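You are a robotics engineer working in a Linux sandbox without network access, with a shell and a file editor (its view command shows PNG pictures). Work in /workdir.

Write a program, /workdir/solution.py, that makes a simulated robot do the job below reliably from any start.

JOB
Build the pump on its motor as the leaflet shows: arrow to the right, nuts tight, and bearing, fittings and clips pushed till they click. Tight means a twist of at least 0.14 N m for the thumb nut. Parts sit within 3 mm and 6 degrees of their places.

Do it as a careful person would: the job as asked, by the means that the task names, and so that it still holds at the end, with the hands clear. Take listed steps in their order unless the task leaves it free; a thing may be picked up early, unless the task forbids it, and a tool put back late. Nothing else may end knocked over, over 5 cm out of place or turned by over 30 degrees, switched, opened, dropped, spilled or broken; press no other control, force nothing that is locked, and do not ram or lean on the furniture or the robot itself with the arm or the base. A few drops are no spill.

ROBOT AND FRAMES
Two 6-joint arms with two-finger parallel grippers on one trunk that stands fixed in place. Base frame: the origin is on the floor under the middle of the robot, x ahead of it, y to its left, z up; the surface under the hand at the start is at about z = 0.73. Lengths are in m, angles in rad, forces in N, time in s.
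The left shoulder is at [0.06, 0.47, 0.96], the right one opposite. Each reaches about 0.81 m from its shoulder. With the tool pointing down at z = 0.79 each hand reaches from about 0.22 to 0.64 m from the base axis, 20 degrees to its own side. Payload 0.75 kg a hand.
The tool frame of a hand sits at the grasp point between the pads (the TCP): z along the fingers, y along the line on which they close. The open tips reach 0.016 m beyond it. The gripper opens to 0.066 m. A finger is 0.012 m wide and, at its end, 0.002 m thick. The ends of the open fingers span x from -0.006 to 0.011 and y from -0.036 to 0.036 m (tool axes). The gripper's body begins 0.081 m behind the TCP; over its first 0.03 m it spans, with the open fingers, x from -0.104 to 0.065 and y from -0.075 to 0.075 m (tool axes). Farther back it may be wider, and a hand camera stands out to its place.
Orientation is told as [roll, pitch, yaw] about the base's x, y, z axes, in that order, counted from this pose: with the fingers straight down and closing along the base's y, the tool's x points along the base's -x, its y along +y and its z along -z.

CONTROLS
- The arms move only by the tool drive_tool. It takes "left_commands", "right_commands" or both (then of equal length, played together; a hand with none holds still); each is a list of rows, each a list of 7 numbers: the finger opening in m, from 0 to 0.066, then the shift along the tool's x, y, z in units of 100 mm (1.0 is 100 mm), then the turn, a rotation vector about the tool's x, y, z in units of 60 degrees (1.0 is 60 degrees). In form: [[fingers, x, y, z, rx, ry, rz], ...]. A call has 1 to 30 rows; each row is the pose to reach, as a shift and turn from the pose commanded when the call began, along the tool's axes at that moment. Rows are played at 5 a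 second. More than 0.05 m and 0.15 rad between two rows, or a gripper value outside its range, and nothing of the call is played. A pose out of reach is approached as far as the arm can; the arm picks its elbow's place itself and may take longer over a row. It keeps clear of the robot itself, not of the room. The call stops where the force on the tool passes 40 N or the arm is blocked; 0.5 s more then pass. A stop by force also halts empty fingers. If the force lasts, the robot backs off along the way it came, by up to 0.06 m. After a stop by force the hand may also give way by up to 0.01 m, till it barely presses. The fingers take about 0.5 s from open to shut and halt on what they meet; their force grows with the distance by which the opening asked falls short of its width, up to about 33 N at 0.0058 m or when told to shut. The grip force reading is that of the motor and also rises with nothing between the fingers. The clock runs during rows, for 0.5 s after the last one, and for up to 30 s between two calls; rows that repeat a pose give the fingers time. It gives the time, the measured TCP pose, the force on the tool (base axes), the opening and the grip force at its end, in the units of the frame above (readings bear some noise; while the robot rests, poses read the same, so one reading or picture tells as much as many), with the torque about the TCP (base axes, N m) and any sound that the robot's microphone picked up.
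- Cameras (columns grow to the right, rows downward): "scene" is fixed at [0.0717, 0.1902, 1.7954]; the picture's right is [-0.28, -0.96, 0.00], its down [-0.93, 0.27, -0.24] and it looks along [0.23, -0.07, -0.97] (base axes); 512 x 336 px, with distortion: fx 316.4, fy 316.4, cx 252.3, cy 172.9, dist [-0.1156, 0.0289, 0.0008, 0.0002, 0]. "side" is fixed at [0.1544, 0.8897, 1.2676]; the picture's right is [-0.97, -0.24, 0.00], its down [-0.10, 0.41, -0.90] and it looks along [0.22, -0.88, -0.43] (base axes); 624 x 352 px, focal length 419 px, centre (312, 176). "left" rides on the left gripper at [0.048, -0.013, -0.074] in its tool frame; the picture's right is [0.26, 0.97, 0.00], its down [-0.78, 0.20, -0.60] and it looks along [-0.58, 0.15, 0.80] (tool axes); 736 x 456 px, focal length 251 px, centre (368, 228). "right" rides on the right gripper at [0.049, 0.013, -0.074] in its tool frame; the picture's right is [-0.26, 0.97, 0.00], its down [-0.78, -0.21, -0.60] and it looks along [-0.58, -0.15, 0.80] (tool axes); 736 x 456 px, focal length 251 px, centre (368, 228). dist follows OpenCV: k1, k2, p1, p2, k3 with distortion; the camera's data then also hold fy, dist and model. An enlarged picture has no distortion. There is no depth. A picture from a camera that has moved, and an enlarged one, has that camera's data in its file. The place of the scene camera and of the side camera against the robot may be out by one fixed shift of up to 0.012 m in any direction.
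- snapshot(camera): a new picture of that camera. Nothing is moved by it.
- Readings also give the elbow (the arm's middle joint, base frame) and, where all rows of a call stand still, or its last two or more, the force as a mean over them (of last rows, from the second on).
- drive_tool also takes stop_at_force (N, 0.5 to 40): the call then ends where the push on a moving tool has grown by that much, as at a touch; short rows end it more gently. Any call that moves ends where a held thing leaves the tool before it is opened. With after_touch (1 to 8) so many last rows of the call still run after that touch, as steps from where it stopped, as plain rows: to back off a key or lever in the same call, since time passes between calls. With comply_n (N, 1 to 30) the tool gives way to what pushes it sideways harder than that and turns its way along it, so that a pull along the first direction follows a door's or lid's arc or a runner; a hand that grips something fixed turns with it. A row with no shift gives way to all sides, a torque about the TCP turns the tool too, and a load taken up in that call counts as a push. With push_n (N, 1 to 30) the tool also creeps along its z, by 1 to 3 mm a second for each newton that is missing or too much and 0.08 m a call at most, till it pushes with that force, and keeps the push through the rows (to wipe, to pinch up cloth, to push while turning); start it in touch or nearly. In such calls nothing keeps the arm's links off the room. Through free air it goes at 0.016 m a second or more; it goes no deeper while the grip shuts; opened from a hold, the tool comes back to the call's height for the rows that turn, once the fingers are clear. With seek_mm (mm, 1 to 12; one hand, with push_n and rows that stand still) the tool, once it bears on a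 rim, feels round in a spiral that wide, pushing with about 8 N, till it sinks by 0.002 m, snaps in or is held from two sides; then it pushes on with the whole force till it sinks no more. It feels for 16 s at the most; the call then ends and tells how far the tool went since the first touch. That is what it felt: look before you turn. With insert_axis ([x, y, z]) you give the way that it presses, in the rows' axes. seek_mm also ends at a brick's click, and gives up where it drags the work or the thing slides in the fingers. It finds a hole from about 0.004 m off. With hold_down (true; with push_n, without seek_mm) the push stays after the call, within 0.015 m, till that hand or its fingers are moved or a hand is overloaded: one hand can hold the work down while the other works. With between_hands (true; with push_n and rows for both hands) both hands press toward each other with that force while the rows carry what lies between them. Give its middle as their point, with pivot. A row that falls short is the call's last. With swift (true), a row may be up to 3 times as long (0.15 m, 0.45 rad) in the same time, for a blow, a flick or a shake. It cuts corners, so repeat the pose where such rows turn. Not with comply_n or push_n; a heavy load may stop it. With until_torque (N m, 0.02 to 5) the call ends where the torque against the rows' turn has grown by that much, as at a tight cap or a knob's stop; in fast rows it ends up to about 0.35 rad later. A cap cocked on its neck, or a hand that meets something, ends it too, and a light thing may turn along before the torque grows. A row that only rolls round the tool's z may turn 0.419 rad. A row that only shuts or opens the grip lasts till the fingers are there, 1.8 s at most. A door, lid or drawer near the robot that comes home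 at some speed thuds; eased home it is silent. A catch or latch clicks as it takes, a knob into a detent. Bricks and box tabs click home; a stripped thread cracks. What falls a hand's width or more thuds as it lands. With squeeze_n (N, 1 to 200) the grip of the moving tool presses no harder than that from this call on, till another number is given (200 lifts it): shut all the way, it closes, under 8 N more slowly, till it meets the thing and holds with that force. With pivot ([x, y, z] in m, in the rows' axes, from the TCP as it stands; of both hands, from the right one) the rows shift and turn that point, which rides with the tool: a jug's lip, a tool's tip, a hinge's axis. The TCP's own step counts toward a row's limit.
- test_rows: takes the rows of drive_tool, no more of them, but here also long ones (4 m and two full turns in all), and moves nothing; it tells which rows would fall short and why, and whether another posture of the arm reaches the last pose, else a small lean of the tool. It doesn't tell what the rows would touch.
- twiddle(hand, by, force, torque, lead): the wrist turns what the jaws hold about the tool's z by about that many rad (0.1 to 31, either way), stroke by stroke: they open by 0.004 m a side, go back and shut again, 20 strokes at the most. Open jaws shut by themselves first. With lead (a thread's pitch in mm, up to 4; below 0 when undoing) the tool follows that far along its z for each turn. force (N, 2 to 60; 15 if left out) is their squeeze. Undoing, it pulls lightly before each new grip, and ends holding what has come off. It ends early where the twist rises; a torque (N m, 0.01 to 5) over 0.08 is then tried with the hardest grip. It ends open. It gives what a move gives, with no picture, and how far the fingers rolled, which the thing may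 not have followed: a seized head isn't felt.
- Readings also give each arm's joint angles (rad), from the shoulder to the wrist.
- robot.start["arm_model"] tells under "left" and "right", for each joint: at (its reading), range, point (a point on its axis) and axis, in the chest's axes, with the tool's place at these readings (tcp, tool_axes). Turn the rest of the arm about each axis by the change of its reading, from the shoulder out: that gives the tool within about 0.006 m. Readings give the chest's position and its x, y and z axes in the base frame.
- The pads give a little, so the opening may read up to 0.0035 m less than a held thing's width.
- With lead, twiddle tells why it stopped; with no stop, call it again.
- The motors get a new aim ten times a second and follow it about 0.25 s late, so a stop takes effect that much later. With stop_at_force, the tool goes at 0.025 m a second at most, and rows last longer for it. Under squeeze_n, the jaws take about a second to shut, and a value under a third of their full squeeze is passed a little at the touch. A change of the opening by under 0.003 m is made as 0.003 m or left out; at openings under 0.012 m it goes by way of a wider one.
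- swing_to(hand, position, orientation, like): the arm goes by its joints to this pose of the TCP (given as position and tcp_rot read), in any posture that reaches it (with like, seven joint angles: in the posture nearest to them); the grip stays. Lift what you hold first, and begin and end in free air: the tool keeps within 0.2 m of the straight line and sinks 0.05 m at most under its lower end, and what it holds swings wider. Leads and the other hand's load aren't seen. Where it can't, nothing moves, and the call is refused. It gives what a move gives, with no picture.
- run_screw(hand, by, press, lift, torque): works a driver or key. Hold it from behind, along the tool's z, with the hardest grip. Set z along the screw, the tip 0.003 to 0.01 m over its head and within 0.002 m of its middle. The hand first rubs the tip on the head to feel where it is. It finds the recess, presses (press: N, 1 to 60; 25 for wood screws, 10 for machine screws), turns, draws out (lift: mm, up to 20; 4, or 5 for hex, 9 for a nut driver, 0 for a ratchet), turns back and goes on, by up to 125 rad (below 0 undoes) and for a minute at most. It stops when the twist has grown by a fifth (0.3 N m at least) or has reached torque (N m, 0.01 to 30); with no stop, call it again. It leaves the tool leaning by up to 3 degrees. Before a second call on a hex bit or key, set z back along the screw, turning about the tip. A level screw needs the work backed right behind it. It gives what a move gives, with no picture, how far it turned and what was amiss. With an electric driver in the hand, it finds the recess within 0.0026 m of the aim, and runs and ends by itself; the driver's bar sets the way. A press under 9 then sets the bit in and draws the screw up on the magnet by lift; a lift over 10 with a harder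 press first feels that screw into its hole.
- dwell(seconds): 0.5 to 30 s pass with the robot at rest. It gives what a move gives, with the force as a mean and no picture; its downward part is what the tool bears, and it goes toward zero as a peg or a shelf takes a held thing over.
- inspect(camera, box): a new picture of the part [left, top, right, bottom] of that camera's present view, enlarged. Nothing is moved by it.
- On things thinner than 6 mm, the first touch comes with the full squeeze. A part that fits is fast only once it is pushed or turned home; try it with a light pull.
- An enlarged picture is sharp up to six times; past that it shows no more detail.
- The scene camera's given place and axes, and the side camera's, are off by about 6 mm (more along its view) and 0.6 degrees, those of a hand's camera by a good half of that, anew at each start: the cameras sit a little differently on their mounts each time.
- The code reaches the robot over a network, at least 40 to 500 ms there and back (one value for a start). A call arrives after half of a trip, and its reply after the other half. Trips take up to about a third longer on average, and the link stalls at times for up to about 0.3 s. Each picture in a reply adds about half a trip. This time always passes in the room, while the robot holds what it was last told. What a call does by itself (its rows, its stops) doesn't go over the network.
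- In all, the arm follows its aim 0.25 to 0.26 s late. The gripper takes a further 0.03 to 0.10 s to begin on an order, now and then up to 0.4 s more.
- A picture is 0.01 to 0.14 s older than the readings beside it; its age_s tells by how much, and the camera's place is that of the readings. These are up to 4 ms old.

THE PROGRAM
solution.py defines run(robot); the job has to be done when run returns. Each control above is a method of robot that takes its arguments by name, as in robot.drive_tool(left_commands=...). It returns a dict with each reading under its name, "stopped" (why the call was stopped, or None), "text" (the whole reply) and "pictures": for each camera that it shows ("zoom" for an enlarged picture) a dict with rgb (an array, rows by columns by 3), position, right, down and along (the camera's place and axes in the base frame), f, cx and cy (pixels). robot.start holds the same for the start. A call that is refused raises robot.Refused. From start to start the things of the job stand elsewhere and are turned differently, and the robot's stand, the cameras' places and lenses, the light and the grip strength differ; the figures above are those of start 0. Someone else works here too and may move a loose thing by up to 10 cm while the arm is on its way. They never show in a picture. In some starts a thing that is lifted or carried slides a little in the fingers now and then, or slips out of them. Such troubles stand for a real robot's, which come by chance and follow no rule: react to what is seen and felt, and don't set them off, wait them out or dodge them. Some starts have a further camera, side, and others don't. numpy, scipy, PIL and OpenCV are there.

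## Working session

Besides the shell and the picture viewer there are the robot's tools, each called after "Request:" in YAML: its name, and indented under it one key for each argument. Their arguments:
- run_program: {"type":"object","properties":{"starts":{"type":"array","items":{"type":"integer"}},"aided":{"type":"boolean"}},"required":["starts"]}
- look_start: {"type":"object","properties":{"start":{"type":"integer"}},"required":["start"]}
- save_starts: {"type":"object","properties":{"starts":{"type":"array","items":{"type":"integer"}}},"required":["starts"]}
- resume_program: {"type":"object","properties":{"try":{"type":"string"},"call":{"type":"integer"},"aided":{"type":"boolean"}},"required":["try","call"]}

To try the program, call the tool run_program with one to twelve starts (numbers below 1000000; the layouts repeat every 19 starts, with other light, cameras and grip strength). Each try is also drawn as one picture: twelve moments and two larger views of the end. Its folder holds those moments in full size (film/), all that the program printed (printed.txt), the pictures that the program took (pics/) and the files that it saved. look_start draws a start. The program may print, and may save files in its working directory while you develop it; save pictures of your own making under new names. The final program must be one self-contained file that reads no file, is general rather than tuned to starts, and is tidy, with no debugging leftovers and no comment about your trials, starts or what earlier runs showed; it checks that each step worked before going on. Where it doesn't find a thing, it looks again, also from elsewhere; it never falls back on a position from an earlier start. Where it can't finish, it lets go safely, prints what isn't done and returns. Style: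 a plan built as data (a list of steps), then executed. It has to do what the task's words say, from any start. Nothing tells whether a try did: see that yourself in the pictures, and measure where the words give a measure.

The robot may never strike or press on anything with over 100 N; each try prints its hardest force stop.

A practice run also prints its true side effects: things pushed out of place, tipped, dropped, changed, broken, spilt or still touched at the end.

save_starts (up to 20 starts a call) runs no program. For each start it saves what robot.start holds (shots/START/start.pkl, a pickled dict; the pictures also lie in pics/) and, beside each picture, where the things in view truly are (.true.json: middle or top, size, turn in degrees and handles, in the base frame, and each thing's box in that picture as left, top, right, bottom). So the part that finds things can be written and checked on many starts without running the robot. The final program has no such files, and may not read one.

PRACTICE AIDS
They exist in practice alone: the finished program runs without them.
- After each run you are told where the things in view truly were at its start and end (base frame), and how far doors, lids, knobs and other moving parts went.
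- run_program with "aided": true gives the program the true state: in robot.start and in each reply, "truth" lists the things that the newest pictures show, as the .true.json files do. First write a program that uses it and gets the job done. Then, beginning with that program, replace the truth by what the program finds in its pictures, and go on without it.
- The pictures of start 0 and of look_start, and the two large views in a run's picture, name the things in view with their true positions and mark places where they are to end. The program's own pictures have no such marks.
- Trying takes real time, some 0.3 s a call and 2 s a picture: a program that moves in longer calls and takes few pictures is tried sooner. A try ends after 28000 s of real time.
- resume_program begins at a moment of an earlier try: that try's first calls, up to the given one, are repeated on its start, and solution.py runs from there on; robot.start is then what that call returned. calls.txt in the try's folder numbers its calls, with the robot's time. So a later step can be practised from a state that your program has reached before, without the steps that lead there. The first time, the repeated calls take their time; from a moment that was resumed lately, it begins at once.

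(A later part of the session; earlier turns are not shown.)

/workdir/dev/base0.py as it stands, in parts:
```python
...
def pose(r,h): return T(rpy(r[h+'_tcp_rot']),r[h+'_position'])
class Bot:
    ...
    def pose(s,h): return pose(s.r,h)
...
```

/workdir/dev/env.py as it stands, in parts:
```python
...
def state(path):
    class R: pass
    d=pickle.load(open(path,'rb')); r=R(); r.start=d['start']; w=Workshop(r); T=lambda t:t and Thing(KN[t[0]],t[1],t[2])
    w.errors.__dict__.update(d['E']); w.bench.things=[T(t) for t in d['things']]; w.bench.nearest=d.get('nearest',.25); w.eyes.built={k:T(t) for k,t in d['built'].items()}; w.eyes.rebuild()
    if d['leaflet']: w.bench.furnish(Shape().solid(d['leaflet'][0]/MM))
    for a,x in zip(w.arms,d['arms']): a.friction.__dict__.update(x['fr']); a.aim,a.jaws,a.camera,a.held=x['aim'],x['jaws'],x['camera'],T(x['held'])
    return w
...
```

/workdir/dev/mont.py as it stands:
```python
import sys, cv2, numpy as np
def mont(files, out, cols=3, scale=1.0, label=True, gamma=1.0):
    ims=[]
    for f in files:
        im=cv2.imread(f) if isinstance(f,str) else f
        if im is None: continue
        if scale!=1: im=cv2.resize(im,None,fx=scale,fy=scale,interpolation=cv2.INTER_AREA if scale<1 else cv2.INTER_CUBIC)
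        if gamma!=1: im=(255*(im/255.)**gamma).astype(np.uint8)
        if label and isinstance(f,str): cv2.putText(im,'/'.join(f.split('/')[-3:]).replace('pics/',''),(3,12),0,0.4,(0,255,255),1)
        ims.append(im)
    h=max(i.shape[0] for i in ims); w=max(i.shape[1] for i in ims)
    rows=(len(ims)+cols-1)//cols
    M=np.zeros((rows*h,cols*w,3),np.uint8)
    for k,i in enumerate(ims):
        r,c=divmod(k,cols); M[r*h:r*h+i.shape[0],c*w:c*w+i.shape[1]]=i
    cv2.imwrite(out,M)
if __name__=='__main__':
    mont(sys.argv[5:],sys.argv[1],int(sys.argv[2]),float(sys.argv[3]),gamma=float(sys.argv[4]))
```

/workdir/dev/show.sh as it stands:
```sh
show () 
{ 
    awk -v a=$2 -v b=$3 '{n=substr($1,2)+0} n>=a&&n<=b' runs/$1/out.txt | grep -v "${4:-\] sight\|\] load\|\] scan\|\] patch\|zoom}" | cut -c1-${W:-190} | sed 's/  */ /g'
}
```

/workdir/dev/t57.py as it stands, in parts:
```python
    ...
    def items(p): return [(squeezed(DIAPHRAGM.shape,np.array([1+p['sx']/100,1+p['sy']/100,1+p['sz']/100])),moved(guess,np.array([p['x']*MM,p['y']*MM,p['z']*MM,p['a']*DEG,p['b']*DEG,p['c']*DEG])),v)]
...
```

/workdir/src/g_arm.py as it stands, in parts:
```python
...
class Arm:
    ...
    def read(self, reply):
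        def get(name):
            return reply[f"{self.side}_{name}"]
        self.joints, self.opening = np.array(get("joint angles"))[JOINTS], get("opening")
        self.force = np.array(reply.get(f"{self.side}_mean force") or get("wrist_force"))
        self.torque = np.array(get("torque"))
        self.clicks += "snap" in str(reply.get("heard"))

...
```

```bash
cd /workdir && f=runs/057_start39/fits; python3 dev/mont.py dev/m.png 2 0.9 1 $f/0441* $f/0443* $f/0444* $f/0448*; grep -n "nut" runs/057_start39/out.txt | sed -n 1,60p | cut -c1-160; python3 - <<'E'
import json,glob
for f in glob.glob('/workdir/shots/1/pics/*scene.true.json'):
    for t in json.load(open(f))['things']: print(t['name'],t['centre'],t.get('yaw'),t.get('tilt'))
E
```

```text
33:[52 84s] patch [ 532.55 -216.4   738.  ] 434 [ 0.1  -0.47] ['thumb nut', 'thumb nut', 'thumb nut']
34:[53 86s]      [('thumb nut', 0.78), ('thumb nut', 0.33), ('thumb nut', 0.45)]
35:[53 86s] thumb_nut 22 s=0.79 z=0.7 n=106 [ 532.64 -216.18  727.63]
36:[53 86s] patch [ 479.96 -294.12  738.  ] 409 [ 0.11 -0.5 ] ['thumb nut', 'thumb nut', 'thumb nut']
37:[54 87s]      [('thumb nut', 0.78), ('thumb nut', 0.32), ('thumb nut', 0.42)]
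38:[54 87s] thumb_nut 23 s=0.78 z=0.6 n=138 [ 479.83 -294.14  728.29]
70:[65 112s] patch [ 390.35 -237.4   738.  ] 431 [ 0.1  -0.47] ['thumb nut', 'thumb nut', 'thumb nut']
71:[66 113s]      [('thumb nut', 0.77), ('thumb nut', 0.33), ('thumb nut', 0.4)]
72:[66 113s] thumb_nut 34 s=0.77 z=0.6 n=92 [ 389.3  -237.53  728.82]
73:[66 113s] patch [ 230.72 -198.22  738.  ] 367 [ 0.07 -0.38] ['thumb nut', 'thumb nut', 'thumb nut']
74:[67 116s]      [('thumb nut', 0.76), ('thumb nut', 0.23), ('thumb nut', 0.47)]
75:[67 116s] thumb_nut 35 s=0.76 z=0.7 n=134 [ 229.79 -197.77  729.89]
131:[89 151s] patch [ 784.36 -419.72  738.  ] 1453 [ 0.05 -0.13] ['bearing', 'diaphragm', 'thumb nut', 'thumb nut', 'thumb nut']
132:[90 154s]      [('bearing', 0.09), ('diaphragm', 0.08), ('thumb nut', 0.11), ('thumb nut', 0.05), ('thumb nut', 0.06)]
133:[90 154s] thumb_nut 55 s=0.11 z=0.7 n=48 [ 777.75 -412.47  729.45]
134:[90 154s] patch [ 762.74 -419.58  738.  ] 614 [ 0.04 -0.13] ['bearing', 'thumb nut', 'thumb nut', 'thumb nut']
135:[91 156s]      [('bearing', 0.09), ('thumb nut', 0.09), ('thumb nut', 0.1), ('thumb nut', 0.09)]
136:[91 156s] thumb_nut 56 s=0.11 z=0.9 n=32 [ 750.73 -420.56  739.  ]
172:[108 186s] patch [194.4  493.58 738.  ] 1304 [ 0.04 -0.12] ['bearing', 'diaphragm', 'thumb nut']
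173:[109 188s]      [('bearing', 0.09), ('diaphragm', 0.13), ('thumb nut', 0.12)]
175:[109 188s] patch [194.78 477.63 738.  ] 643 [ 0.05 -0.12] ['bearing', 'thumb nut', 'thumb nut', 'thumb nut']
176:[110 190s]      [('bearing', 0.09), ('thumb nut', 0.1), ('thumb nut', 0.17), ('thumb nut', 0.07)]
177:[110 190s] thumb_nut 71 s=0.19 z=1.1 n=96 [198.6  466.35 739.19]
178:[110 190s] patch [193.97 511.63 738.  ] 595 [ 0.04 -0.11] ['bearing', 'thumb nut', 'thumb nut', 'thumb nut']
179:[111 192s]      [('bearing', 0.1), ('thumb nut', 0.14), ('thumb nut', 0.23), ('thumb nut', 0.08)]
180:[111 192s] thumb_nut 72 s=0.24 z=1.0 n=96 [192.07 524.3  740.61]
192:[115 198s] ok  thumb nut thumb nut [  1.24 -11.48  -1.18] 0 1
193:[115 198s] ok  thumb nut thumb nut [-0.3  -7.85 -0.11] 0 1
194:[115 198s] ok  thumb nut thumb nut [  2.58 -12.13  -2.37] 0 1
195:[115 198s] ok  thumb nut thumb nut [  0.8  -12.09  -1.71] 0 0
259:[143 247s] patch [ 193.89 -281.97  738.  ] 327 [ 0.05 -0.12] ['bearing', 'thumb nut', 'thumb nut', 'thumb nut']
260:[144 248s]      [('bearing', 0.07), ('thumb nut', 0.09), ('thumb nut', 0.23), ('thumb nut', 0.09)]
261:[144 248s] thumb_nut 97 s=0.25 z=0.8 n=99 [ 186.   -293.63  740.61]
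262:[144 248s] patch [ 196.86 -120.83  738.  ] 253 [ 0.04 -0.12] ['bearing', 'thumb nut', 'thumb nut', 'thumb nut']
263:[145 250s]      [('bearing', 0.07), ('thumb nut', 0.11), ('thumb nut', 0.24), ('thumb nut', 0.08)]
264:[145 250s] thumb_nut 98 s=0.26 z=0.4 n=95 [ 188.7  -115.63  739.81]
447:[290 460s] patch [690.31 199.73 738.  ] 375 [ 0.04 -0.09] ['bearing', 'thumb nut', 'thumb nut', 'thumb nut']
448:[291 461s]      [('bearing', 0.05), ('thumb nut', 0.05), ('thumb nut', 0.04), ('thumb nut', 0.04)]
449:[291 461s] thumb_nut 199 s=0.05 z=0.8 n=155 [699.94 198.24 731.79]
450:[291 461s] patch [665.32 200.31 738.  ] 258 [ 0.04 -0.09] ['bearing', 'thumb nut', 'thumb nut', 'thumb nut']
451:[292 462s]      [('bearing', 0.05), ('thumb nut', 0.04), ('thumb nut', 0.04), ('thumb nut', 0.03)]
726:[520 828s] patch [ 275.86 -205.76  738.  ] 409 [ 0.04 -0.09] ['bearing', 'thumb nut', 'thumb nut', 'thumb nut']
727:[521 829s]      [('bearing', 0.03), ('thumb nut', 0.02), ('thumb nut', 0.02), ('thumb nut', 0.02)]
729:[521 829s] patch [ 275.93 -215.36  738.  ] 193 [ 0.04 -0.1 ] ['bearing', 'thumb nut', 'thumb nut', 'thumb nut']
730:[522 830s]      [('bearing', 0.03), ('thumb nut', 0.02), ('thumb nut', 0.01), ('thumb nut', 0.01)]
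732:[522 830s] patch [ 275.78 -195.83  738.  ] 184 [ 0.04 -0.09] ['bearing', 'thumb nut', 'thumb nut', 'thumb nut']
733:[523 831s]      [('bearing', 0.03), ('thumb nut', 0.01), ('thumb nut', 0.02), ('thumb nut', 0.01)]
894:[647 1118s] STEP thumb nut 1
895:[647 1118s] LEG thumb nut right 15 True 0.02 [ 532.58 -216.13  734.63] 0.0
955:[700 1201s] SETBACK the thumb nut 1 isn't seen in its place
958:[701 1252s] LEG thumb nut right 94 True 0.0 [ 412.09 -141.9   877.29] 0.005
970:[708 1268s] SETBACK the thumb nut isn't where it was
973:[709 1269s] LEG thumb nut right 15 True 0.07 [ 479.8  -294.09  735.29] 0.0
975:[712 1271s] patch [ 573.85 -403.04  738.  ] 588 [ 0.03 -0.09] ['bearing', 'thumb nut', 'thumb nut', 'thumb nut']
976:[713 1272s]      [('bearing', 0.01), ('thumb nut', 0.02), ('thumb nut', 0.01), ('thumb nut', 0.01)]
977:[713 1272s] thumb_nut 468 s=0.02 z=0.7 n=180 [ 582.32 -396.43  730.5 ]
978:[713 1272s] patch [ 572.29 -410.69  738.  ] 262 [ 0.03 -0.09] ['bearing', 'thumb nut', 'thumb nut', 'thumb nut']
979:[714 1273s]      [('bearing', 0.01), ('thumb nut', 0.02), ('thumb nut', 0.02), ('thumb nut', 0.01)]
980:[714 1273s] thumb_nut 469 s=0.03 z=0.7 n=107 [ 573.99 -421.48  740.75]
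981:[714 1273s] patch [ 575.44 -395.2   738.  ] 298 [ 0.03 -0.09] ['bearing', 'thumb nut', 'thumb nut', 'thumb nut']
bearing housing [0.434, 0.031, 0.741] -17.0 0
pump diaphragm [0.464, 0.152, 0.735] -12.0 0
valve plate [0.564, 0.182, 0.736] -2.0 0
valve cartridge [0.392, 0.136, 0.736] 79.0 90
valve cartridge [0.501, -0.02, 0.739] -156.0 0
valve cartridge [0.532, 0.083, 0.739] -114.0 0
valve cartridge [0.285, -0.061, 0.739] -119.0 0
pump cover [0.296, 0.026, 0.745] 119.0 0
drive bearing [0.194, 0.088, 0.737] -93.0 0
thumb nut [0.388, -0.226, 0.737] -54.0 0
thumb nut [0.23, -0.19, 0.737] 71.0 0
thumb nut [0.53, -0.204, 0.737] -176.0 0
thumb nut [0.479, -0.282, 0.737] -39.0 0
port fitting [0.465, 0.268, 0.742] 57.0 90
port clip [0.562, -0.321, 0.737] 16.0 90
port fitting [0.32, -0.326, 0.742] 79.0 90
```

View /workdir/dev/m.png

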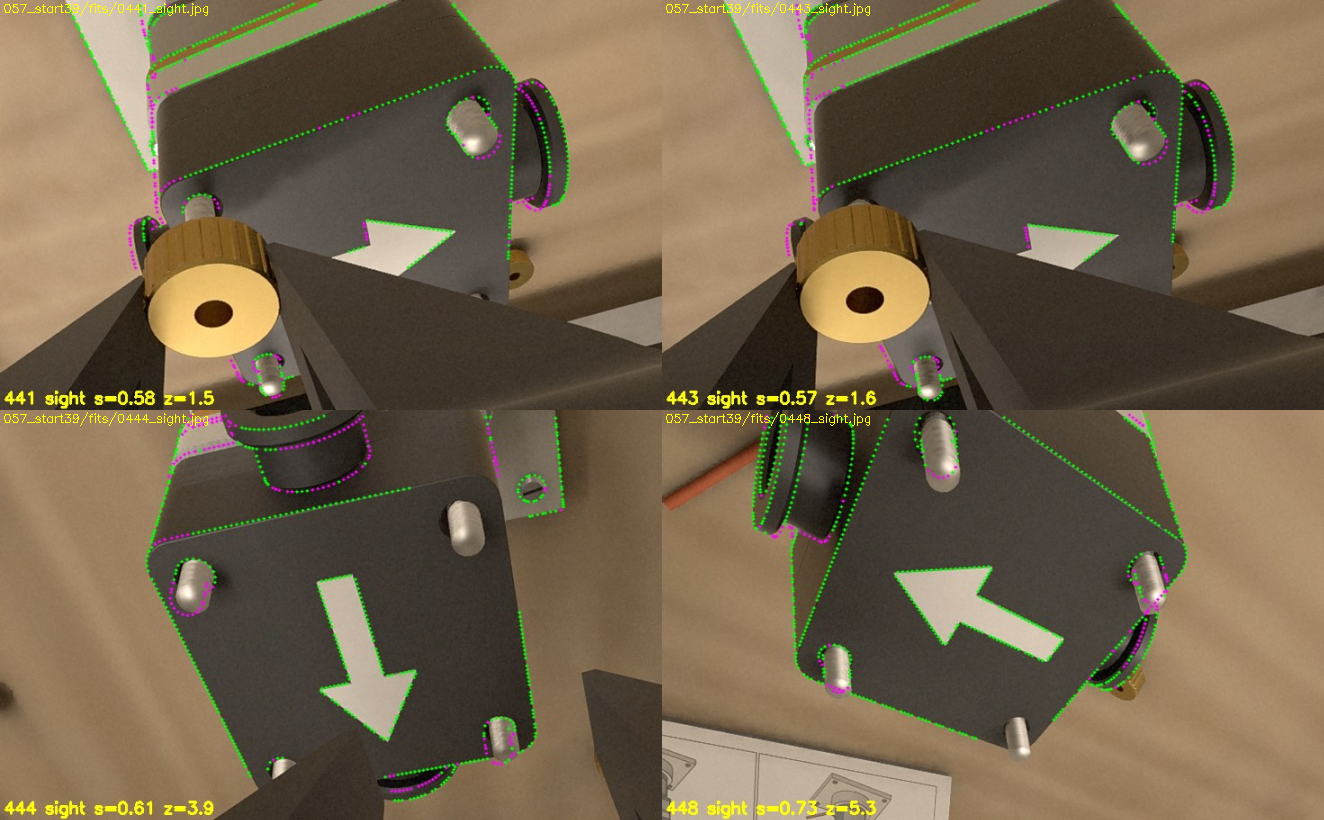

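```bash
cd /workdir && source dev/show.sh; show 057_start39 610 648 ; grep -h "CHECK cover\|CHECK valve plate\|CHECK bearing housing\|CHECK diaphragm" runs/05[4-7]_*/out.txt | sed 's/.*CHECK//' | sort | awk '{print}' | cut -c1-90 | grep cover
```

```text
[610 959s] J [ 0.5 -0.1 45. -0.1 -0.1 0. ] F [-2. -3. -1.] [([0.41, -0.101, 0.921], -90.0, 0)]
[612 961s] J [-0.9 0.8 33.6 0.2 0.3 0.1] F [-0. 1. -1.] [([0.411, -0.1, 0.909], -90.0, 1)]
[614 964s] J [-1. 0.7 11.4 0.2 -0.1 0.1] F [ 0. -0. -0.] [([0.411, -0.099, 0.887], -90.0, 0)]
[616 971s] J [-0.6 0.8 6.6 0.2 -1.4 0.3] F [-2. -5. 5.] [([0.411, -0.099, 0.882], -90.0, 1)]
[618 988s] J [ 0.6 0.8 5.9 0.1 -1.6 0.2] F [-0. -2. 3.] [([0.411, -0.1, 0.881], -90.0, 1)]
[620 1012s] J [ 0.8 0.5 4.2 -0.1 -2.6 0.4] F [1. 0. 5.] [([0.41, -0.1, 0.88], -90.0, 2)]
[625 1045s] CHECK cover [-0.26 0.16 3.81 -0. -0. -0.27]
[625 1045s] PUSH right 0.0 0.01
[631 1053s] tip [-1.29 1.25 2.81]
[633 1055s] tip [-0.14 0.65 0.17]
[638 1077s] pushed 4 [-0.08 -0.68 -2.97]
[640 1093s] pushed 8 [-0.2 -0.75 -3.33]
[642 1110s] pushed 14 [-0.15 -0.66 -3.57]
[646 1117s] CHECK cover [-0.12 0.74 0.24 -0. 0. -0.25]
[647 1118s] SAVED cover call 647 clock None
[647 1118s] STEP thumb nut 1
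[647 1118s] LEG thumb nut right 15 True 0.02 [ 532.58 -216.13 734.63] 0.0
 cover [ 0.02 -0.5  -0.4   0.    0.   -0.12]
 cover [ 0.19 -0.37 -0.57  0.    0.   -0.01]
 cover [ 0.25  0.86  1.   -0.    0.   -0.24]
 cover [ 0.39  0.6   0.7  -0.    0.   -0.13]
 cover [ 0.49 -0.63 -0.22  0.    0.    0.15]
 cover [-0.11 -0.55 -0.52  0.   -0.    0.32]
 cover [-0.12  0.74  0.24 -0.    0.   -0.25]
 cover [-0.16  0.64 -0.77 -0.   -0.   -0.54]
 cover [-0.16 -0.22 -0.52  0.   -0.   -0.7 ]
 cover [-0.23 -0.37 -0.47  0.   -0.   -0.82]
 cover [-0.25 -0.5  -0.48  0.   -0.   -0.38]
 cover [-0.26  0.16  3.81 -0.   -0.   -0.27]
 cover [-0.37  0.41 -0.62 -0.   -0.   -0.57]
 cover [-0.38  0.59  0.16 -0.   -0.    0.03]
 cover [-0.39  0.59 -0.68 -0.   -0.    0.2 ]
 cover [-0.46  0.42 -0.64 -0.   -0.   -0.16]
 cover [-0.48  0.19 -0.06 -0.   -0.   -0.36]
 cover [-0.49 -0.17 -0.84  0.   -0.    0.22]
 cover [-0.83  0.32  1.12 -0.   -0.    0.15]
```

```bash
cd /workdir && source dev/show.sh; show 057_start39 622 648 "zoom"; f=runs/057_start39/fits; ls $f | awk -F_ '$1>=415 && $1<=425' | tr '\n' ' '; grep -n "STEP thumb nut 1" runs/057_start40/out.txt runs/057_start41/out.txt| head; cat runs/057_start39/printed.txt | head -30; ls runs/057_start39
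```

```text
[625 1045s] sight 413 s=0.61 z=2.2 n=290 [ 412.16 -105.84 732.8 ]
[625 1045s] sight 414 s=0.75 z=2.4 n=613 [ 411.78 -109.4 864.49]
[625 1045s] CHECK cover [-0.26 0.16 3.81 -0. -0. -0.27]
[625 1045s] PUSH right 0.0 0.01
[629 1051s] sight 415 s=0.63 z=1.4 n=900 [ 412.25 -107.6 732.59]
[631 1053s] sight 416 s=0.60 z=1.1 n=793 [ 411.48 -107.55 732.93]
[631 1053s] tip [-1.29 1.25 2.81]
[633 1055s] sight 417 s=0.59 z=1.0 n=780 [ 411.59 -107.7 732.58]
[633 1055s] tip [-0.14 0.65 0.17]
[636 1061s] sight 418 s=0.58 z=1.2 n=782 [ 411.29 -107.2 733.06]
[638 1077s] sight 419 s=0.56 z=3.4 n=785 [ 411.71 -108. 732.48]
[638 1077s] pushed 4 [-0.08 -0.68 -2.97]
[640 1093s] sight 420 s=0.49 z=2.9 n=801 [ 411.16 -108.2 732.34]
[640 1093s] pushed 8 [-0.2 -0.75 -3.33]
[642 1110s] sight 421 s=0.51 z=3.2 n=777 [ 412.01 -107.97 732.21]
[642 1110s] pushed 14 [-0.15 -0.66 -3.57]
[646 1117s] sight 422 s=0.63 z=1.0 n=297 [ 410.89 -106.87 732.64]
[646 1117s] sight 423 s=0.81 z=1.7 n=459 [ 411.23 -109.27 860.83]
[646 1117s] CHECK cover [-0.12 0.74 0.24 -0. 0. -0.25]
[647 1118s] SAVED cover call 647 clock None
[647 1118s] STEP thumb nut 1
[647 1118s] LEG thumb nut right 15 True 0.02 [ 532.58 -216.13 734.63] 0.0
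0415_sight.jpg 0416_sight.jpg 0417_sight.jpg 0418_sight.jpg 0419_sight.jpg 0420_sight.jpg 0421_sight.jpg 0422_sight.jpg 0423_sight.jpg 0424_side_done.jpg 0425_scan.jpg runs/057_start40/out.txt:694:[504 904s] STEP thumb nut 1
runs/057_start40/out.txt:1005:[918 1893s] STEP thumb nut 1
runs/057_start41/out.txt:696:[515 934s] STEP thumb nut 1
runs/057_start41/out.txt:1088:[1051 1962s] STEP thumb nut 1
calls.txt
film
film.png
fits
out.txt
pics
printed.txt
solution.py
state_bearing.pkl
state_bearing_housing.pkl
state_cartridge_1.pkl
state_cartridge_2.pkl
state_cartridge_3.pkl
state_cartridge_4.pkl
state_cover.pkl
state_diaphragm.pkl
state_setback1.pkl
state_setback2.pkl
state_setback3.pkl
state_setback4.pkl
state_setback5.pkl
state_setback6.pkl
state_setback7.pkl
state_setback8.pkl
state_survey.pkl
state_thumb_nut_1.pkl
state_thumb_nut_2.pkl
state_thumb_nut_3.pkl
state_valve_plate.pkl
```

```bash
cd /workdir && f=runs/057_start39/fits; python3 dev/mont.py dev/m.png 2 0.9 1 $f/0415* $f/0421* $f/0422* $f/0423*; cat > dev/t92.py <<'E'
exec(open('/workdir/dev/env.py').read())
for r in ('057_start39','057_start40','057_start41'):
    w=state(f'/workdir/runs/{r}/state_cover.pkl')
    for k,p in w.eyes.built.items(): print(r,k,p.pose[:3,3]*1000)
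E
python3 dev/t92.py
```

```text
057_start39 bearing [ 0.022  0.012 90.   ]
057_start39 bearing housing [ 0.238 -0.66  90.   ]
057_start39 diaphragm [  0.311   0.589 105.   ]
057_start39 valve plate [  0.218   0.069 116.   ]
057_start39 cartridge 4 [-15.908  -0.314 120.   ]
057_start39 cartridge 1 [ 16.436   0.228 120.   ]
057_start39 cartridge 2 [  0.098  15.981 120.   ]
057_start39 cartridge 3 [ -0.411 -16.48  120.   ]
057_start39 cover [  0.737   0.118 128.   ]
057_start40 bearing [-0.206 -0.011 90.   ]
057_start40 bearing housing [ 0.666 -0.071 90.   ]
057_start40 diaphragm [ -0.634  -0.017 105.   ]
057_start40 valve plate [ -0.497   0.495 116.   ]
057_start40 cartridge 4 [-16.326   0.384 120.   ]
057_start40 cartridge 1 [ 15.688   0.361 120.   ]
057_start40 cartridge 2 [ -0.22   16.093 120.   ]
057_start40 cartridge 3 [ -1.162 -15.241 120.   ]
057_start40 cover [  0.589   0.382 128.   ]
057_start41 bearing [-0.209  0.026 90.   ]
057_start41 bearing housing [ 0.275  0.199 90.   ]
057_start41 diaphragm [ -0.296  -0.321 105.   ]
057_start41 valve plate [  0.431  -0.305 116.   ]
057_start41 cartridge 4 [-15.261  -0.553 120.   ]
057_start41 cartridge 1 [ 16.472   0.529 120.   ]
057_start41 cartridge 2 [ -0.051  15.803 120.   ]
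057_start41 cartridge 3 [  0.475 -16.277 120.   ]
057_start41 cover [ -0.368  -0.189 128.   ]
```

View /workdir/dev/m.png

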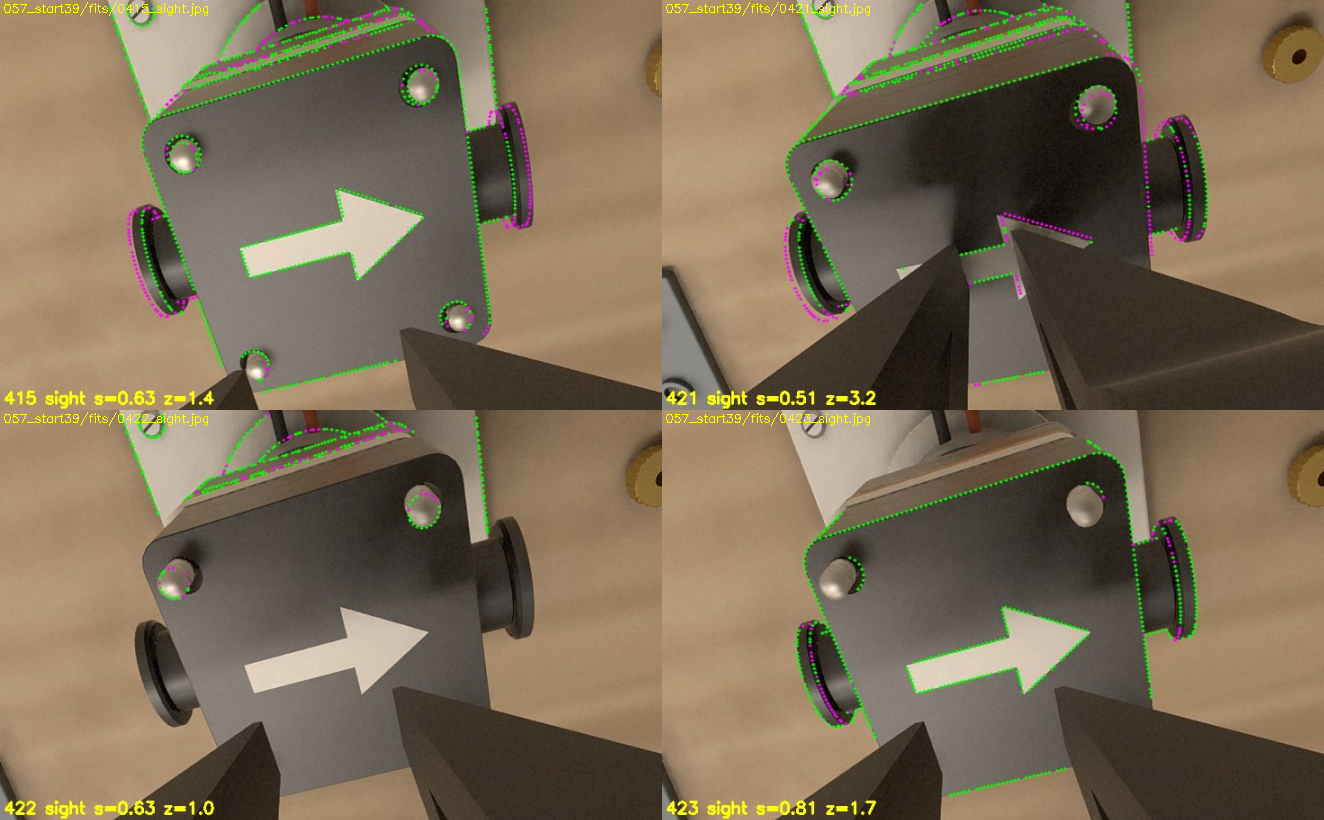

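```bash
cd /workdir && grep -A14 "STEP thumb nut 1" runs/057_start40/out.txt | head -5; for s in 39 40 41 42 43 45 46 48 49 50; do echo "== $s"; awk '/STEP thumb nut/{n++; p=(n<=4)} p&&/ J /{l=$0} p&&/twist/&&l{print l; print $0; l=""}' runs/057_start$s/out.txt | sed 's/  */ /g' | cut -c1-210 | awk 'NR%2==1{a=$0; sub(/ F .*\] \[\(/," ",a); printf "%s\n", substr(a,1,150)} ' ; done
```

```text
[504 904s] STEP thumb nut 1
[504 904s] LEG thumb nut left 22 True 0.01 [399.01 -40.36 735.71] 0.0
[507 908s] scan 334 [ 4.54  0.19 -0.31]
[507 908s] patch [543.51 -17.64 738.  ] 154 [-0.31  0.5 ] []
[508 909s] sight 335 s=0.78 z=1.7 n=196 [398.92 -45.33 728.9 ]
== 39
[674 1158s] J [-0.9 0. 5.3 0.2 0.1 0. ] [0.433, -0.078, 0.904], -24.0, 1)]
[735 1299s] J [-0.1 -0.6 2.8 -0.6 -0. -0. ] [0.432, -0.078, 0.902], 68.0, 0)]
[881 1583s] J [-0.2 0.8 4.4 0.1 0. 0. ] [0.388, -0.122, 0.902], 120.0, 0), ([0.432, -0.078, 0.897], 85.0, 0)]
[1006 1825s] J [ 0.1 1.5 4.6 -1.1 0.1 -0. ] [0.388, -0.078, 0.902], -75.0, 0), ([0.388, -0.122, 0.897], 139.0, 0), ([0.432, -0.078, 0.897], 85.0, 0)]
== 40
[524 934s] J [ 0.2 -0.8 4.1 1.8 -0.1 -0. ] [0.482, 0.172, 0.902], 161.0, 0)]
[635 1212s] J [ 0. -1.4 4.5 -0.4 -0.1 0. ] [0.438, 0.128, 0.903], -108.0, 0), ([0.482, 0.172, 0.897], 175.0, 0)]
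[736 1458s] J [-0.2 -0.2 4.5 2.6 0.4 0. ] [0.438, 0.128, 0.897], -106.0, 0), ([0.438, 0.172, 0.902], -128.0, 0), ([0.482, 0.172, 0.897], 175.0, 0)]
[835 1703s] J [ 0.1 -1.9 5.6 -3. -0.5 0. ] [0.438, 0.128, 0.897], -106.0, 0), ([0.438, 0.172, 0.897], -118.0, 0), ([0.482, 0.128, 0.903], 171.0, 3), (
== 41
[542 967s] J [ 0.1 -0.8 4.2 0.3 -0. -0. ] [0.432, 0.022, 0.902], -57.0, 0)]
[699 1251s] J [-0.2 -1.3 3.8 0.2 0.2 0. ] [0.388, -0.022, 0.902], 171.0, 0), ([0.432, 0.022, 0.897], -69.0, 0)]
[819 1499s] J [-0.5 -1.1 4.4 -0.6 0.1 0. ] [0.388, -0.022, 0.897], 158.0, 0), ([0.432, 0.022, 0.897], -69.0, 0), ([0.388, 0.022, 0.902], 47.0, 0)]
[926 1733s] J [-0.4 -1.1 5.4 -2.6 -0.4 -0. ] [0.388, -0.022, 0.897], 158.0, 0), ([0.432, 0.022, 0.897], -69.0, 0), ([0.432, -0.022, 0.903], -155.0, 3)
== 42
[594 946s] J [-0.6 -1.3 2.8 0. 0.5 0. ] [0.532, 0.022, 0.902], -61.0, 0)]
[827 1330s] J [-0.5 -0.6 4.3 0.1 0.2 0. ] [0.488, -0.022, 0.902], -25.0, 0), ([0.532, 0.022, 0.897], -47.0, 0)]
[1005 1635s] J [-0.3 -0.1 5.2 2.1 0. 0. ] [0.488, -0.022, 0.897], -10.0, 0), ([0.488, 0.022, 0.902], 124.0, 0), ([0.532, 0.022, 0.897], -47.0, 0)]
[1178 1911s] J [-0.8 -0.3 4.5 0.2 0.3 -0. ] [0.488, -0.022, 0.897], -9.0, 0), ([0.532, -0.022, 0.902], -174.0, 0), ([0.488, 0.022, 0.897], 121.0, 0), 
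== 43
[569 1098s] J [ 0.2 -1.2 4.3 0.2 0.1 -0. ] [0.482, -0.028, 0.902], 37.0, 0)]
[738 1430s] J [-0.6 -0.4 5.9 -0.3 0.4 -0. ] [0.439, -0.072, 0.904], -136.0, 2), ([0.482, -0.028, 0.897], 51.0, 0)]
[852 1705s] J [ 0.2 -0.8 5.1 1.8 0.6 -0. ] [0.438, -0.072, 0.897], -118.0, 0), ([0.482, -0.028, 0.897], 51.0, 0), ([0.438, -0.028, 0.902], -48.0, 0)]
[1018 2019s] J [ 0. -1.2 3.9 -0.3 0.3 0. ] [0.438, -0.072, 0.897], -118.0, 0), ([0.482, -0.072, 0.902], 35.0, 0), ([0.482, -0.028, 0.897], 51.0, 0), (
== 45
[561 1015s] J [ 0.2 -1.1 4.1 0.2 0.1 0. ] [0.432, -0.078, 0.902], 100.0, 0)]
[668 1275s] J [-0.3 -0.9 4.1 0.2 0. 0. ] [0.388, -0.122, 0.902], 100.0, 0), ([0.432, -0.078, 0.897], 99.0, 0)]
[833 1620s] J [-0.3 -1.1 5.3 0.4 0. 0. ] [0.388, -0.078, 0.903], 12.0, 0), ([0.388, -0.122, 0.897], 115.0, 0), ([0.432, -0.078, 0.897], 100.0, 0)]
[953 1878s] J [-0.2 -1.1 3.6 0.4 -0. 0. ] [0.388, -0.078, 0.897], 7.0, 0), ([0.432, -0.122, 0.902], -81.0, 0), ([0.388, -0.122, 0.897], 115.0, 0), ([0
== 46
[528 814s] J [ 0.1 -1.8 3.5 -0.2 -0.4 0. ] [0.432, 0.122, 0.902], -153.0, 0)]
[653 1064s] J [ 0.2 -1.1 3.8 0.2 -0.1 -0. ] [0.388, 0.078, 0.902], -147.0, 0), ([0.432, 0.122, 0.897], -138.0, 0)]
[758 1275s] J [-0. -1.7 4.6 0.2 0.2 0. ] [0.388, 0.078, 0.897], -129.0, 0), ([0.432, 0.122, 0.897], -138.0, 0), ([0.388, 0.122, 0.902], 176.0, 0)]
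[878 1506s] J [ 0.1 -0.8 4.8 0.3 0.2 -0. ] [0.388, 0.078, 0.897], -129.0, 0), ([0.432, 0.122, 0.897], -138.0, 0), ([0.388, 0.122, 0.897], -171.0, 0), 
== 48
[508 876s] J [ 0.3 -1. 4. -0.2 0.2 0. ] [0.432, -0.078, 0.902], -126.0, 0)]
[628 1117s] J [ 0.2 -1.9 5. 0. 0.2 0. ] [0.388, -0.122, 0.903], 12.0, 0), ([0.432, -0.078, 0.897], -133.0, 0)]
[735 1331s] J [-0. -0.9 4. 0. 0.2 0. ] [0.388, -0.078, 0.902], 159.0, 0), ([0.388, -0.122, 0.897], 20.0, 0), ([0.432, -0.078, 0.897], -133.0, 0)]
[836 1568s] J [ 0.3 -1.3 3.9 -0.1 -0. -0. ] [0.388, -0.078, 0.897], 165.0, 0), ([0.388, -0.122, 0.897], 20.0, 0), ([0.432, -0.078, 0.897], -133.0, 0),
== 49
[585 926s] J [0.1 0.1 5.3 0.2 0.3 0. ] [0.433, -0.079, 0.904], 116.0, 0)]
[682 1142s] J [-0.3 -0.3 4.1 0.5 -0. 0. ] [0.388, -0.122, 0.902], 4.0, 0), ([0.432, -0.078, 0.897], 131.0, 0)]
[780 1345s] J [-0.5 -0.9 3.8 -0. -0. -0. ] [0.388, -0.122, 0.897], 21.0, 0), ([0.388, -0.078, 0.902], -82.0, 0), ([0.432, -0.078, 0.897], 131.0, 0)]
[886 1594s] J [-0.6 -1.9 4.2 -0.2 0.1 -0. ] [0.388, -0.122, 0.897], 21.0, 0), ([0.388, -0.078, 0.897], -70.0, 0), ([0.432, -0.122, 0.902], -90.0, 0), 
== 50
[568 1026s] J [-0. -1.3 3.9 0.2 0.1 -0. ] [0.482, 0.172, 0.902], -109.0, 0)]
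[673 1254s] J [ 0.1 -0.3 6. -0. -0.1 0. ] [0.482, 0.172, 0.897], -107.0, 0), ([0.439, 0.127, 0.904], -146.0, 0)]
[787 1519s] J [-0.2 0.1 4.7 4.3 0.1 0. ] [0.482, 0.172, 0.897], -107.0, 0), ([0.438, 0.172, 0.902], -109.0, 0), ([0.438, 0.128, 0.897], -128.0, 0)]
[890 1738s] J [-0.5 -1.5 4.7 -0. 0.4 0. ] [0.482, 0.172, 0.897], -107.0, 0), ([0.438, 0.172, 0.897], -95.0, 0), ([0.438, 0.128, 0.897], -128.0, 0), ([
```

```bash
cd /workdir && grep -n "thumb_nut .*\[ *\(49\|50\|51\)[0-9]\.[0-9]* *\(5\|6\|7\)[0-9]\.[0-9]* " runs/057_start39/out.txt | cut -c1-120 | head -20; grep -n "patch \[ *\(49\|50\|51\)[0-9]\.[0-9]* *\(5\|6\|7\)[0-9]\.[0-9]* " runs/057_start39/out.txt | cut -c1-150 | head -30
```

```text
1337:[1094 2012s] thumb_nut 600 s=0.41 z=0.4 n=111 [512.81  58.15 739.16]
1340:[1095 2013s] thumb_nut 601 s=0.40 z=0.9 n=119 [498.33  52.64 738.75]
1343:[1096 2014s] thumb_nut 602 s=0.41 z=0.6 n=118 [512.36  58.37 739.18]
1412:[1125 2044s] thumb_nut 625 s=0.41 z=0.5 n=115 [507.31  52.87 730.55]
1415:[1126 2045s] thumb_nut 626 s=0.40 z=0.4 n=104 [504.25  50.09 740.71]
1418:[1127 2046s] thumb_nut 627 s=0.44 z=0.6 n=112 [507.79  52.87 729.37]
1453:[1142 2061s] thumb_nut 640 s=0.46 z=0.3 n=64 [504.24  51.8  740.08]
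1456:[1143 2062s] thumb_nut 641 s=0.52 z=1.0 n=72 [504.81  53.16 739.64]
1459:[1144 2063s] thumb_nut 642 s=0.45 z=0.6 n=79 [504.18  53.91 739.39]
1465:[1148 2067s] thumb_nut 644 s=0.38 z=1.4 n=173 [506.76  51.92 730.02]
1474:[1153 2073s] thumb_nut 649 s=0.44 z=0.6 n=98 [506.27  53.94 730.45]
1477:[1154 2074s] thumb_nut 650 s=0.45 z=0.6 n=95 [505.3  53.7 732. ]
1480:[1155 2075s] thumb_nut 651 s=0.46 z=0.9 n=96 [506.26  54.18 730.61]
1503:[1164 2087s] thumb_nut 659 s=0.44 z=0.3 n=68 [514.3   54.82 729.39]
1506:[1165 2088s] thumb_nut 660 s=0.48 z=0.6 n=67 [518.41  59.91 738.97]
1509:[1166 2090s] thumb_nut 661 s=0.42 z=0.6 n=68 [514.1   55.13 729.85]
1526:[1173 2097s] thumb_nut 667 s=0.45 z=0.7 n=61 [504.8   53.61 740.48]
1529:[1174 2097s] thumb_nut 668 s=0.43 z=0.3 n=65 [507.75  51.29 739.73]
1551:[1184 2108s] thumb_nut 676 s=0.40 z=0.7 n=111 [506.12  55.83 737.71]
1554:[1185 2109s] thumb_nut 677 s=0.36 z=0.8 n=119 [514.06  53.98 738.89]
1335:[1093 2012s] patch [507.24  52.23 738.  ] 395 [ 0.14 -0.51] ['thumb nut', 'thumb nut', 'thumb nut']
1338:[1094 2012s] patch [509.81  57.   738.  ] 187 [ 0.14 -0.49] ['thumb nut', 'thumb nut', 'thumb nut']
1410:[1124 2044s] patch [510.4   53.85 738.  ] 377 [ 0.13 -0.51] ['thumb nut', 'thumb nut', 'thumb nut']
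1413:[1125 2044s] patch [512.19  58.53 738.  ] 182 [ 0.12 -0.48] ['thumb nut', 'thumb nut', 'thumb nut']
1451:[1141 2060s] patch [511.29  56.62 738.  ] 448 [ 0.09 -0.38] ['thumb nut', 'thumb nut', 'thumb nut']
1454:[1142 2061s] patch [515.87  59.67 738.  ] 215 [ 0.09 -0.37] ['bearing', 'thumb nut', 'thumb nut', 'thumb nut']
1457:[1143 2062s] patch [506.82  53.66 738.  ] 223 [ 0.09 -0.4 ] ['thumb nut', 'thumb nut', 'thumb nut']
1463:[1147 2066s] patch [507.09  51.56 738.  ] 351 [ 0.15 -0.57] ['thumb nut', 'thumb nut', 'thumb nut']
1472:[1152 2072s] patch [509.98  55.56 738.  ] 385 [ 0.12 -0.47] ['thumb nut', 'thumb nut', 'thumb nut']
1475:[1153 2073s] patch [506.69  51.52 738.  ] 187 [ 0.12 -0.49] ['thumb nut', 'thumb nut', 'thumb nut']
1478:[1154 2074s] patch [513.34  59.7  738.  ] 183 [ 0.13 -0.45] ['thumb nut', 'thumb nut', 'thumb nut']
1501:[1163 2086s] patch [512.56  56.84 738.  ] 460 [ 0.07 -0.35] ['bearing', 'thumb nut', 'thumb nut', 'thumb nut']
1504:[1164 2087s] patch [517.7   55.08 738.  ] 231 [ 0.07 -0.34] ['bearing', 'thumb nut', 'thumb nut', 'thumb nut']
1507:[1165 2088s] patch [507.23  58.66 738.  ] 219 [ 0.06 -0.37] ['bearing', 'thumb nut', 'thumb nut', 'thumb nut']
1521:[1171 2095s] patch [511.75  56.38 738.  ] 432 [ 0.09 -0.39] ['thumb nut', 'thumb nut', 'thumb nut']
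1524:[1172 2096s] patch [511.66  50.82 738.  ] 193 [ 0.1  -0.41] ['thumb nut', 'thumb nut', 'thumb nut']
1527:[1173 2097s] patch [511.83  61.58 738.  ] 205 [ 0.09 -0.37] ['bearing', 'thumb nut', 'thumb nut', 'thumb nut']
1549:[1183 2107s] patch [511.36  60.48 738.  ] 448 [ 0.07 -0.4 ] ['thumb nut', 'thumb nut', 'thumb nut']
1552:[1184 2108s] patch [510.97  53.97 738.  ] 210 [ 0.05 -0.38] ['thumb nut', 'thumb nut', 'thumb nut']
1555:[1185 2109s] patch [511.73  66.76 738.  ] 222 [ 0.09 -0.42] ['thumb nut', 'thumb nut', 'thumb nut']
1560:[1189 2114s] patch [508.64  52.75 738.  ] 418 [ 0.14 -0.5 ] ['thumb nut', 'thumb nut', 'thumb nut']
1566:[1191 2116s] patch [510.59  57.96 738.  ] 202 [ 0.13 -0.47] ['thumb nut', 'thumb nut', 'thumb nut']
1680:[1246 2180s] patch [509.63  54.08 738.  ] 443 [ 0.13 -0.48] ['thumb nut', 'thumb nut', 'thumb nut']
1683:[1247 2181s] patch [512.9   59.13 738.  ] 213 [ 0.13 -0.44] ['thumb nut', 'thumb nut', 'thumb nut']
1775:[1289 2233s] patch [509.66  55.35 738.  ] 388 [ 0.09 -0.39] ['thumb nut', 'thumb nut', 'thumb nut']
1778:[1290 2234s] patch [510.08  50.06 738.  ] 186 [ 0.1  -0.41] ['thumb nut', 'thumb nut', 'thumb nut']
1781:[1291 2235s] patch [509.25  60.43 738.  ] 186 [ 0.07 -0.37] ['bearing', 'thumb nut', 'thumb nut', 'thumb nut']
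1795:[1297 2241s] patch [510.48  57.64 738.  ] 493 [ 0.08 -0.35] ['bearing', 'thumb nut', 'thumb nut', 'thumb nut']
1798:[1298 2242s] patch [515.58  60.93 738.  ] 233 [ 0.07 -0.33] ['bearing', 'thumb nut', 'thumb nut', 'thumb nut']
1801:[1299 2243s] patch [505.62  54.52 738.  ] 249 [ 0.09 -0.37] ['bearing', 'thumb nut', 'thumb nut', 'thumb nut']
```

```bash
cd /workdir && f=runs/057_start39/fits; python3 dev/mont.py dev/m.png 3 0.6 1 $f/0600* $f/0625* $f/0641* $f/0644* $f/0649* $f/0676*
```

```text
(no output)
```

View /workdir/dev/m.png

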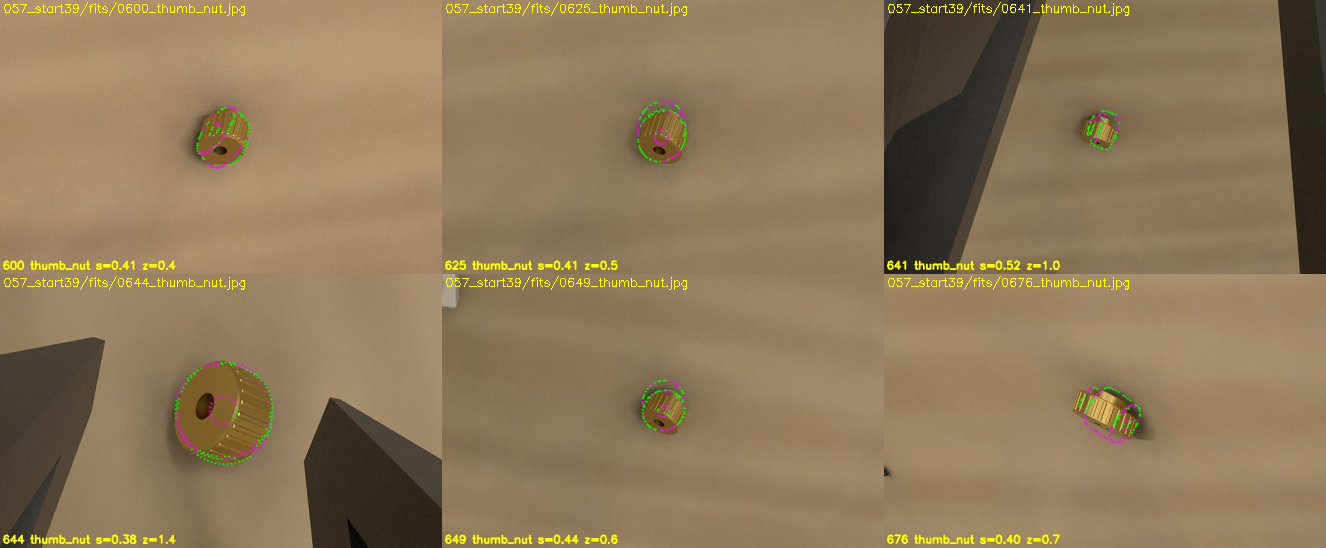

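```bash
cd /workdir && for r in 050 051 052 053 054 055 056 057; do for d in runs/${r}_*; do n=$(grep -c "left the tool\|isn't in the fingers" $d/out.txt); [ $n -gt 0 ] && { echo "== $d"; grep "SETBACK.*isn't in the fingers\|STOP.*left the tool" $d/out.txt | cut -c1-110 | sed 's/  */ /g'; }; done; done 2>/dev/null; ls runs | awk -F_ '$1>=50{c[$1]++} END{for(k in c) print k,c[k]}' | sort; source dev/show.sh; show 057_start47 455 480
```

```text
== runs/050_start28
== runs/050_start31
== runs/051_start19
== runs/051_start21
== runs/051_start23
== runs/055_start20
[492 929s] STOP stopped in row 12 (right hand): the held thing left the tool; the commanded pose is now the
== runs/055_start29
[227 309s] STOP stopped in row 3 (right hand): the held thing left the tool; the commanded pose is now the 
[853 1771s] STOP stopped in row 7 (right hand): the held thing left the tool; the commanded pose is now the
[853 1772s] SETBACK the thumb nut isn't in the fingers
== runs/055_start33
[180 280s] STOP stopped in row 3 (left hand): the held thing left the tool; the commanded pose is now the m
== runs/055_start38
[203 330s] STOP stopped in row 10 (left hand): the held thing left the tool; the commanded pose is now the 
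[203 330s] SETBACK the bearing housing isn't in the fingers
[569 1209s] STOP stopped in row 8 (left hand): the held thing left the tool; the commanded pose is now the 
[1579 3555s] STOP stopped in row 21 (left hand): the held thing left the tool; the commanded pose is now th
[1610 3601s] SETBACK the clip isn't in the fingers
== runs/057_start39
[838 1531s] STOP stopped in row 11 (right hand): the held thing left the tool; the commanded pose is now th
== runs/057_start42
[502 840s] STOP stopped in row 7 (right hand): the held thing left the tool; the commanded pose is now the 
[502 840s] SETBACK the cover isn't in the fingers
[1357 2187s] STOP stopped in row 4 (right hand): the held thing left the tool; the commanded pose is now th
== runs/057_start43
[241 439s] STOP stopped in row 3 (right hand): the held thing left the tool; the commanded pose is now the 
== runs/057_start45
[160 292s] STOP stopped in row 6 (right hand): the held thing left the tool; the commanded pose is now the 
[160 292s] SETBACK the bearing housing isn't in the fingers
[249 425s] STOP stopped in row 8 (left hand): the held thing left the tool; the commanded pose is now the m
[765 1528s] STOP stopped in row 6 (right hand): the held thing left the tool; the commanded pose is now the
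[765 1528s] SETBACK the thumb nut isn't in the fingers
[795 1568s] STOP stopped in row 6 (right hand): the held thing left the tool; the commanded pose is now the
== runs/057_start47
[467 783s] STOP stopped in row 19 (left hand): the held thing left the tool; the commanded pose is now the 
== runs/057_start48
[927 1763s] STOP stopped in row 3 (right hand): the held thing left the tool; the commanded pose is now the
== runs/057_start50
[1058 2152s] STOP stopped in row 3 (left hand): the held thing left the tool; the commanded pose is now the
050 4
051 12
052 1
053 1
054 1
055 8
056 1
057 12
[457 772s] mark cover 3.67 -4.28
[459 774s] mark cover 3.79 -4.36
[459 774s] miss [ 6.75 0.67 23.39]
[461 775s] mark cover 4.04 -4.67
[461 775s] miss [-0.26 0.01 1.5 ]
[463 776s] mark cover 3.94 -4.64
[463 776s] miss [ 0.81 0.4 -1.16]
[464 777s] grip 0.0573
[466 779s] held [-0.09 -0.53 -0.02 0.05 0.04 -0.08] [ 0.8 -0.07 -1.2 -0.19 0.38 -0.09]
[467 783s] ROBOT drive_tool stopped in row 19 (left hand): the held thing left the tool; the commanded pose is now the measured one [('heard', 'thud')]
[467 783s] STOP stopped in row 19 (left hand): the held thing left the tool; the commanded pose is now the measured one [ 0.55 0.51 1.2 0.23 1.44 -1.52] [ 0.72 0.44 1.33 0.24 1.2
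[467 783s] SETBACK the left arm was stopped on its way
[468 783s] SAVED setback2 call 468 clock None
[473 788s] [('bearing housing', 0.29), ('valve plate', 0.33), ('cover', 0.34), ('holder', 0.17)]
[473 788s] cover 309 s=0.35 z=1.3 n=221 [531.5 190.73 731.33]
[474 790s] [('bearing', 0.14), ('bearing housing', 0.27), ('valve plate', 0.25), ('cover', 0.29), ('fitting', 0.2)]
[474 790s] cover 310 s=0.32 z=2.4 n=397 [530.3 190.3 733.61]
[475 791s] [('bearing housing', 0.31), ('valve plate', 0.32), ('cover', 0.33), ('fitting', 0.2), ('holder', 0.11)]
[475 791s] cover 311 s=0.34 z=1.6 n=230 [531.28 191.06 731.55]
[476 792s] [('bearing', 0.09), ('cartridge', 0.11), ('cartridge', 0.26), ('cartridge', 0.11)]
[476 792s] cartridge 312 s=0.30 z=0.9 n=42 [481.97 58.83 735.53]
[477 794s] [('bearing', 0.08), ('cartridge', 0.13), ('cartridge', 0.21), ('cartridge', 0.1)]
[477 794s] cartridge 313 s=0.23 z=1.1 n=46 [492.93 51.39 735.62]
[478 795s] [('bearing', 0.12), ('cartridge', 0.13), ('cartridge', 0.24), ('cartridge', 0.14)]
[478 795s] cartridge 314 s=0.29 z=0.6 n=39 [480.36 60.21 736.13]
```

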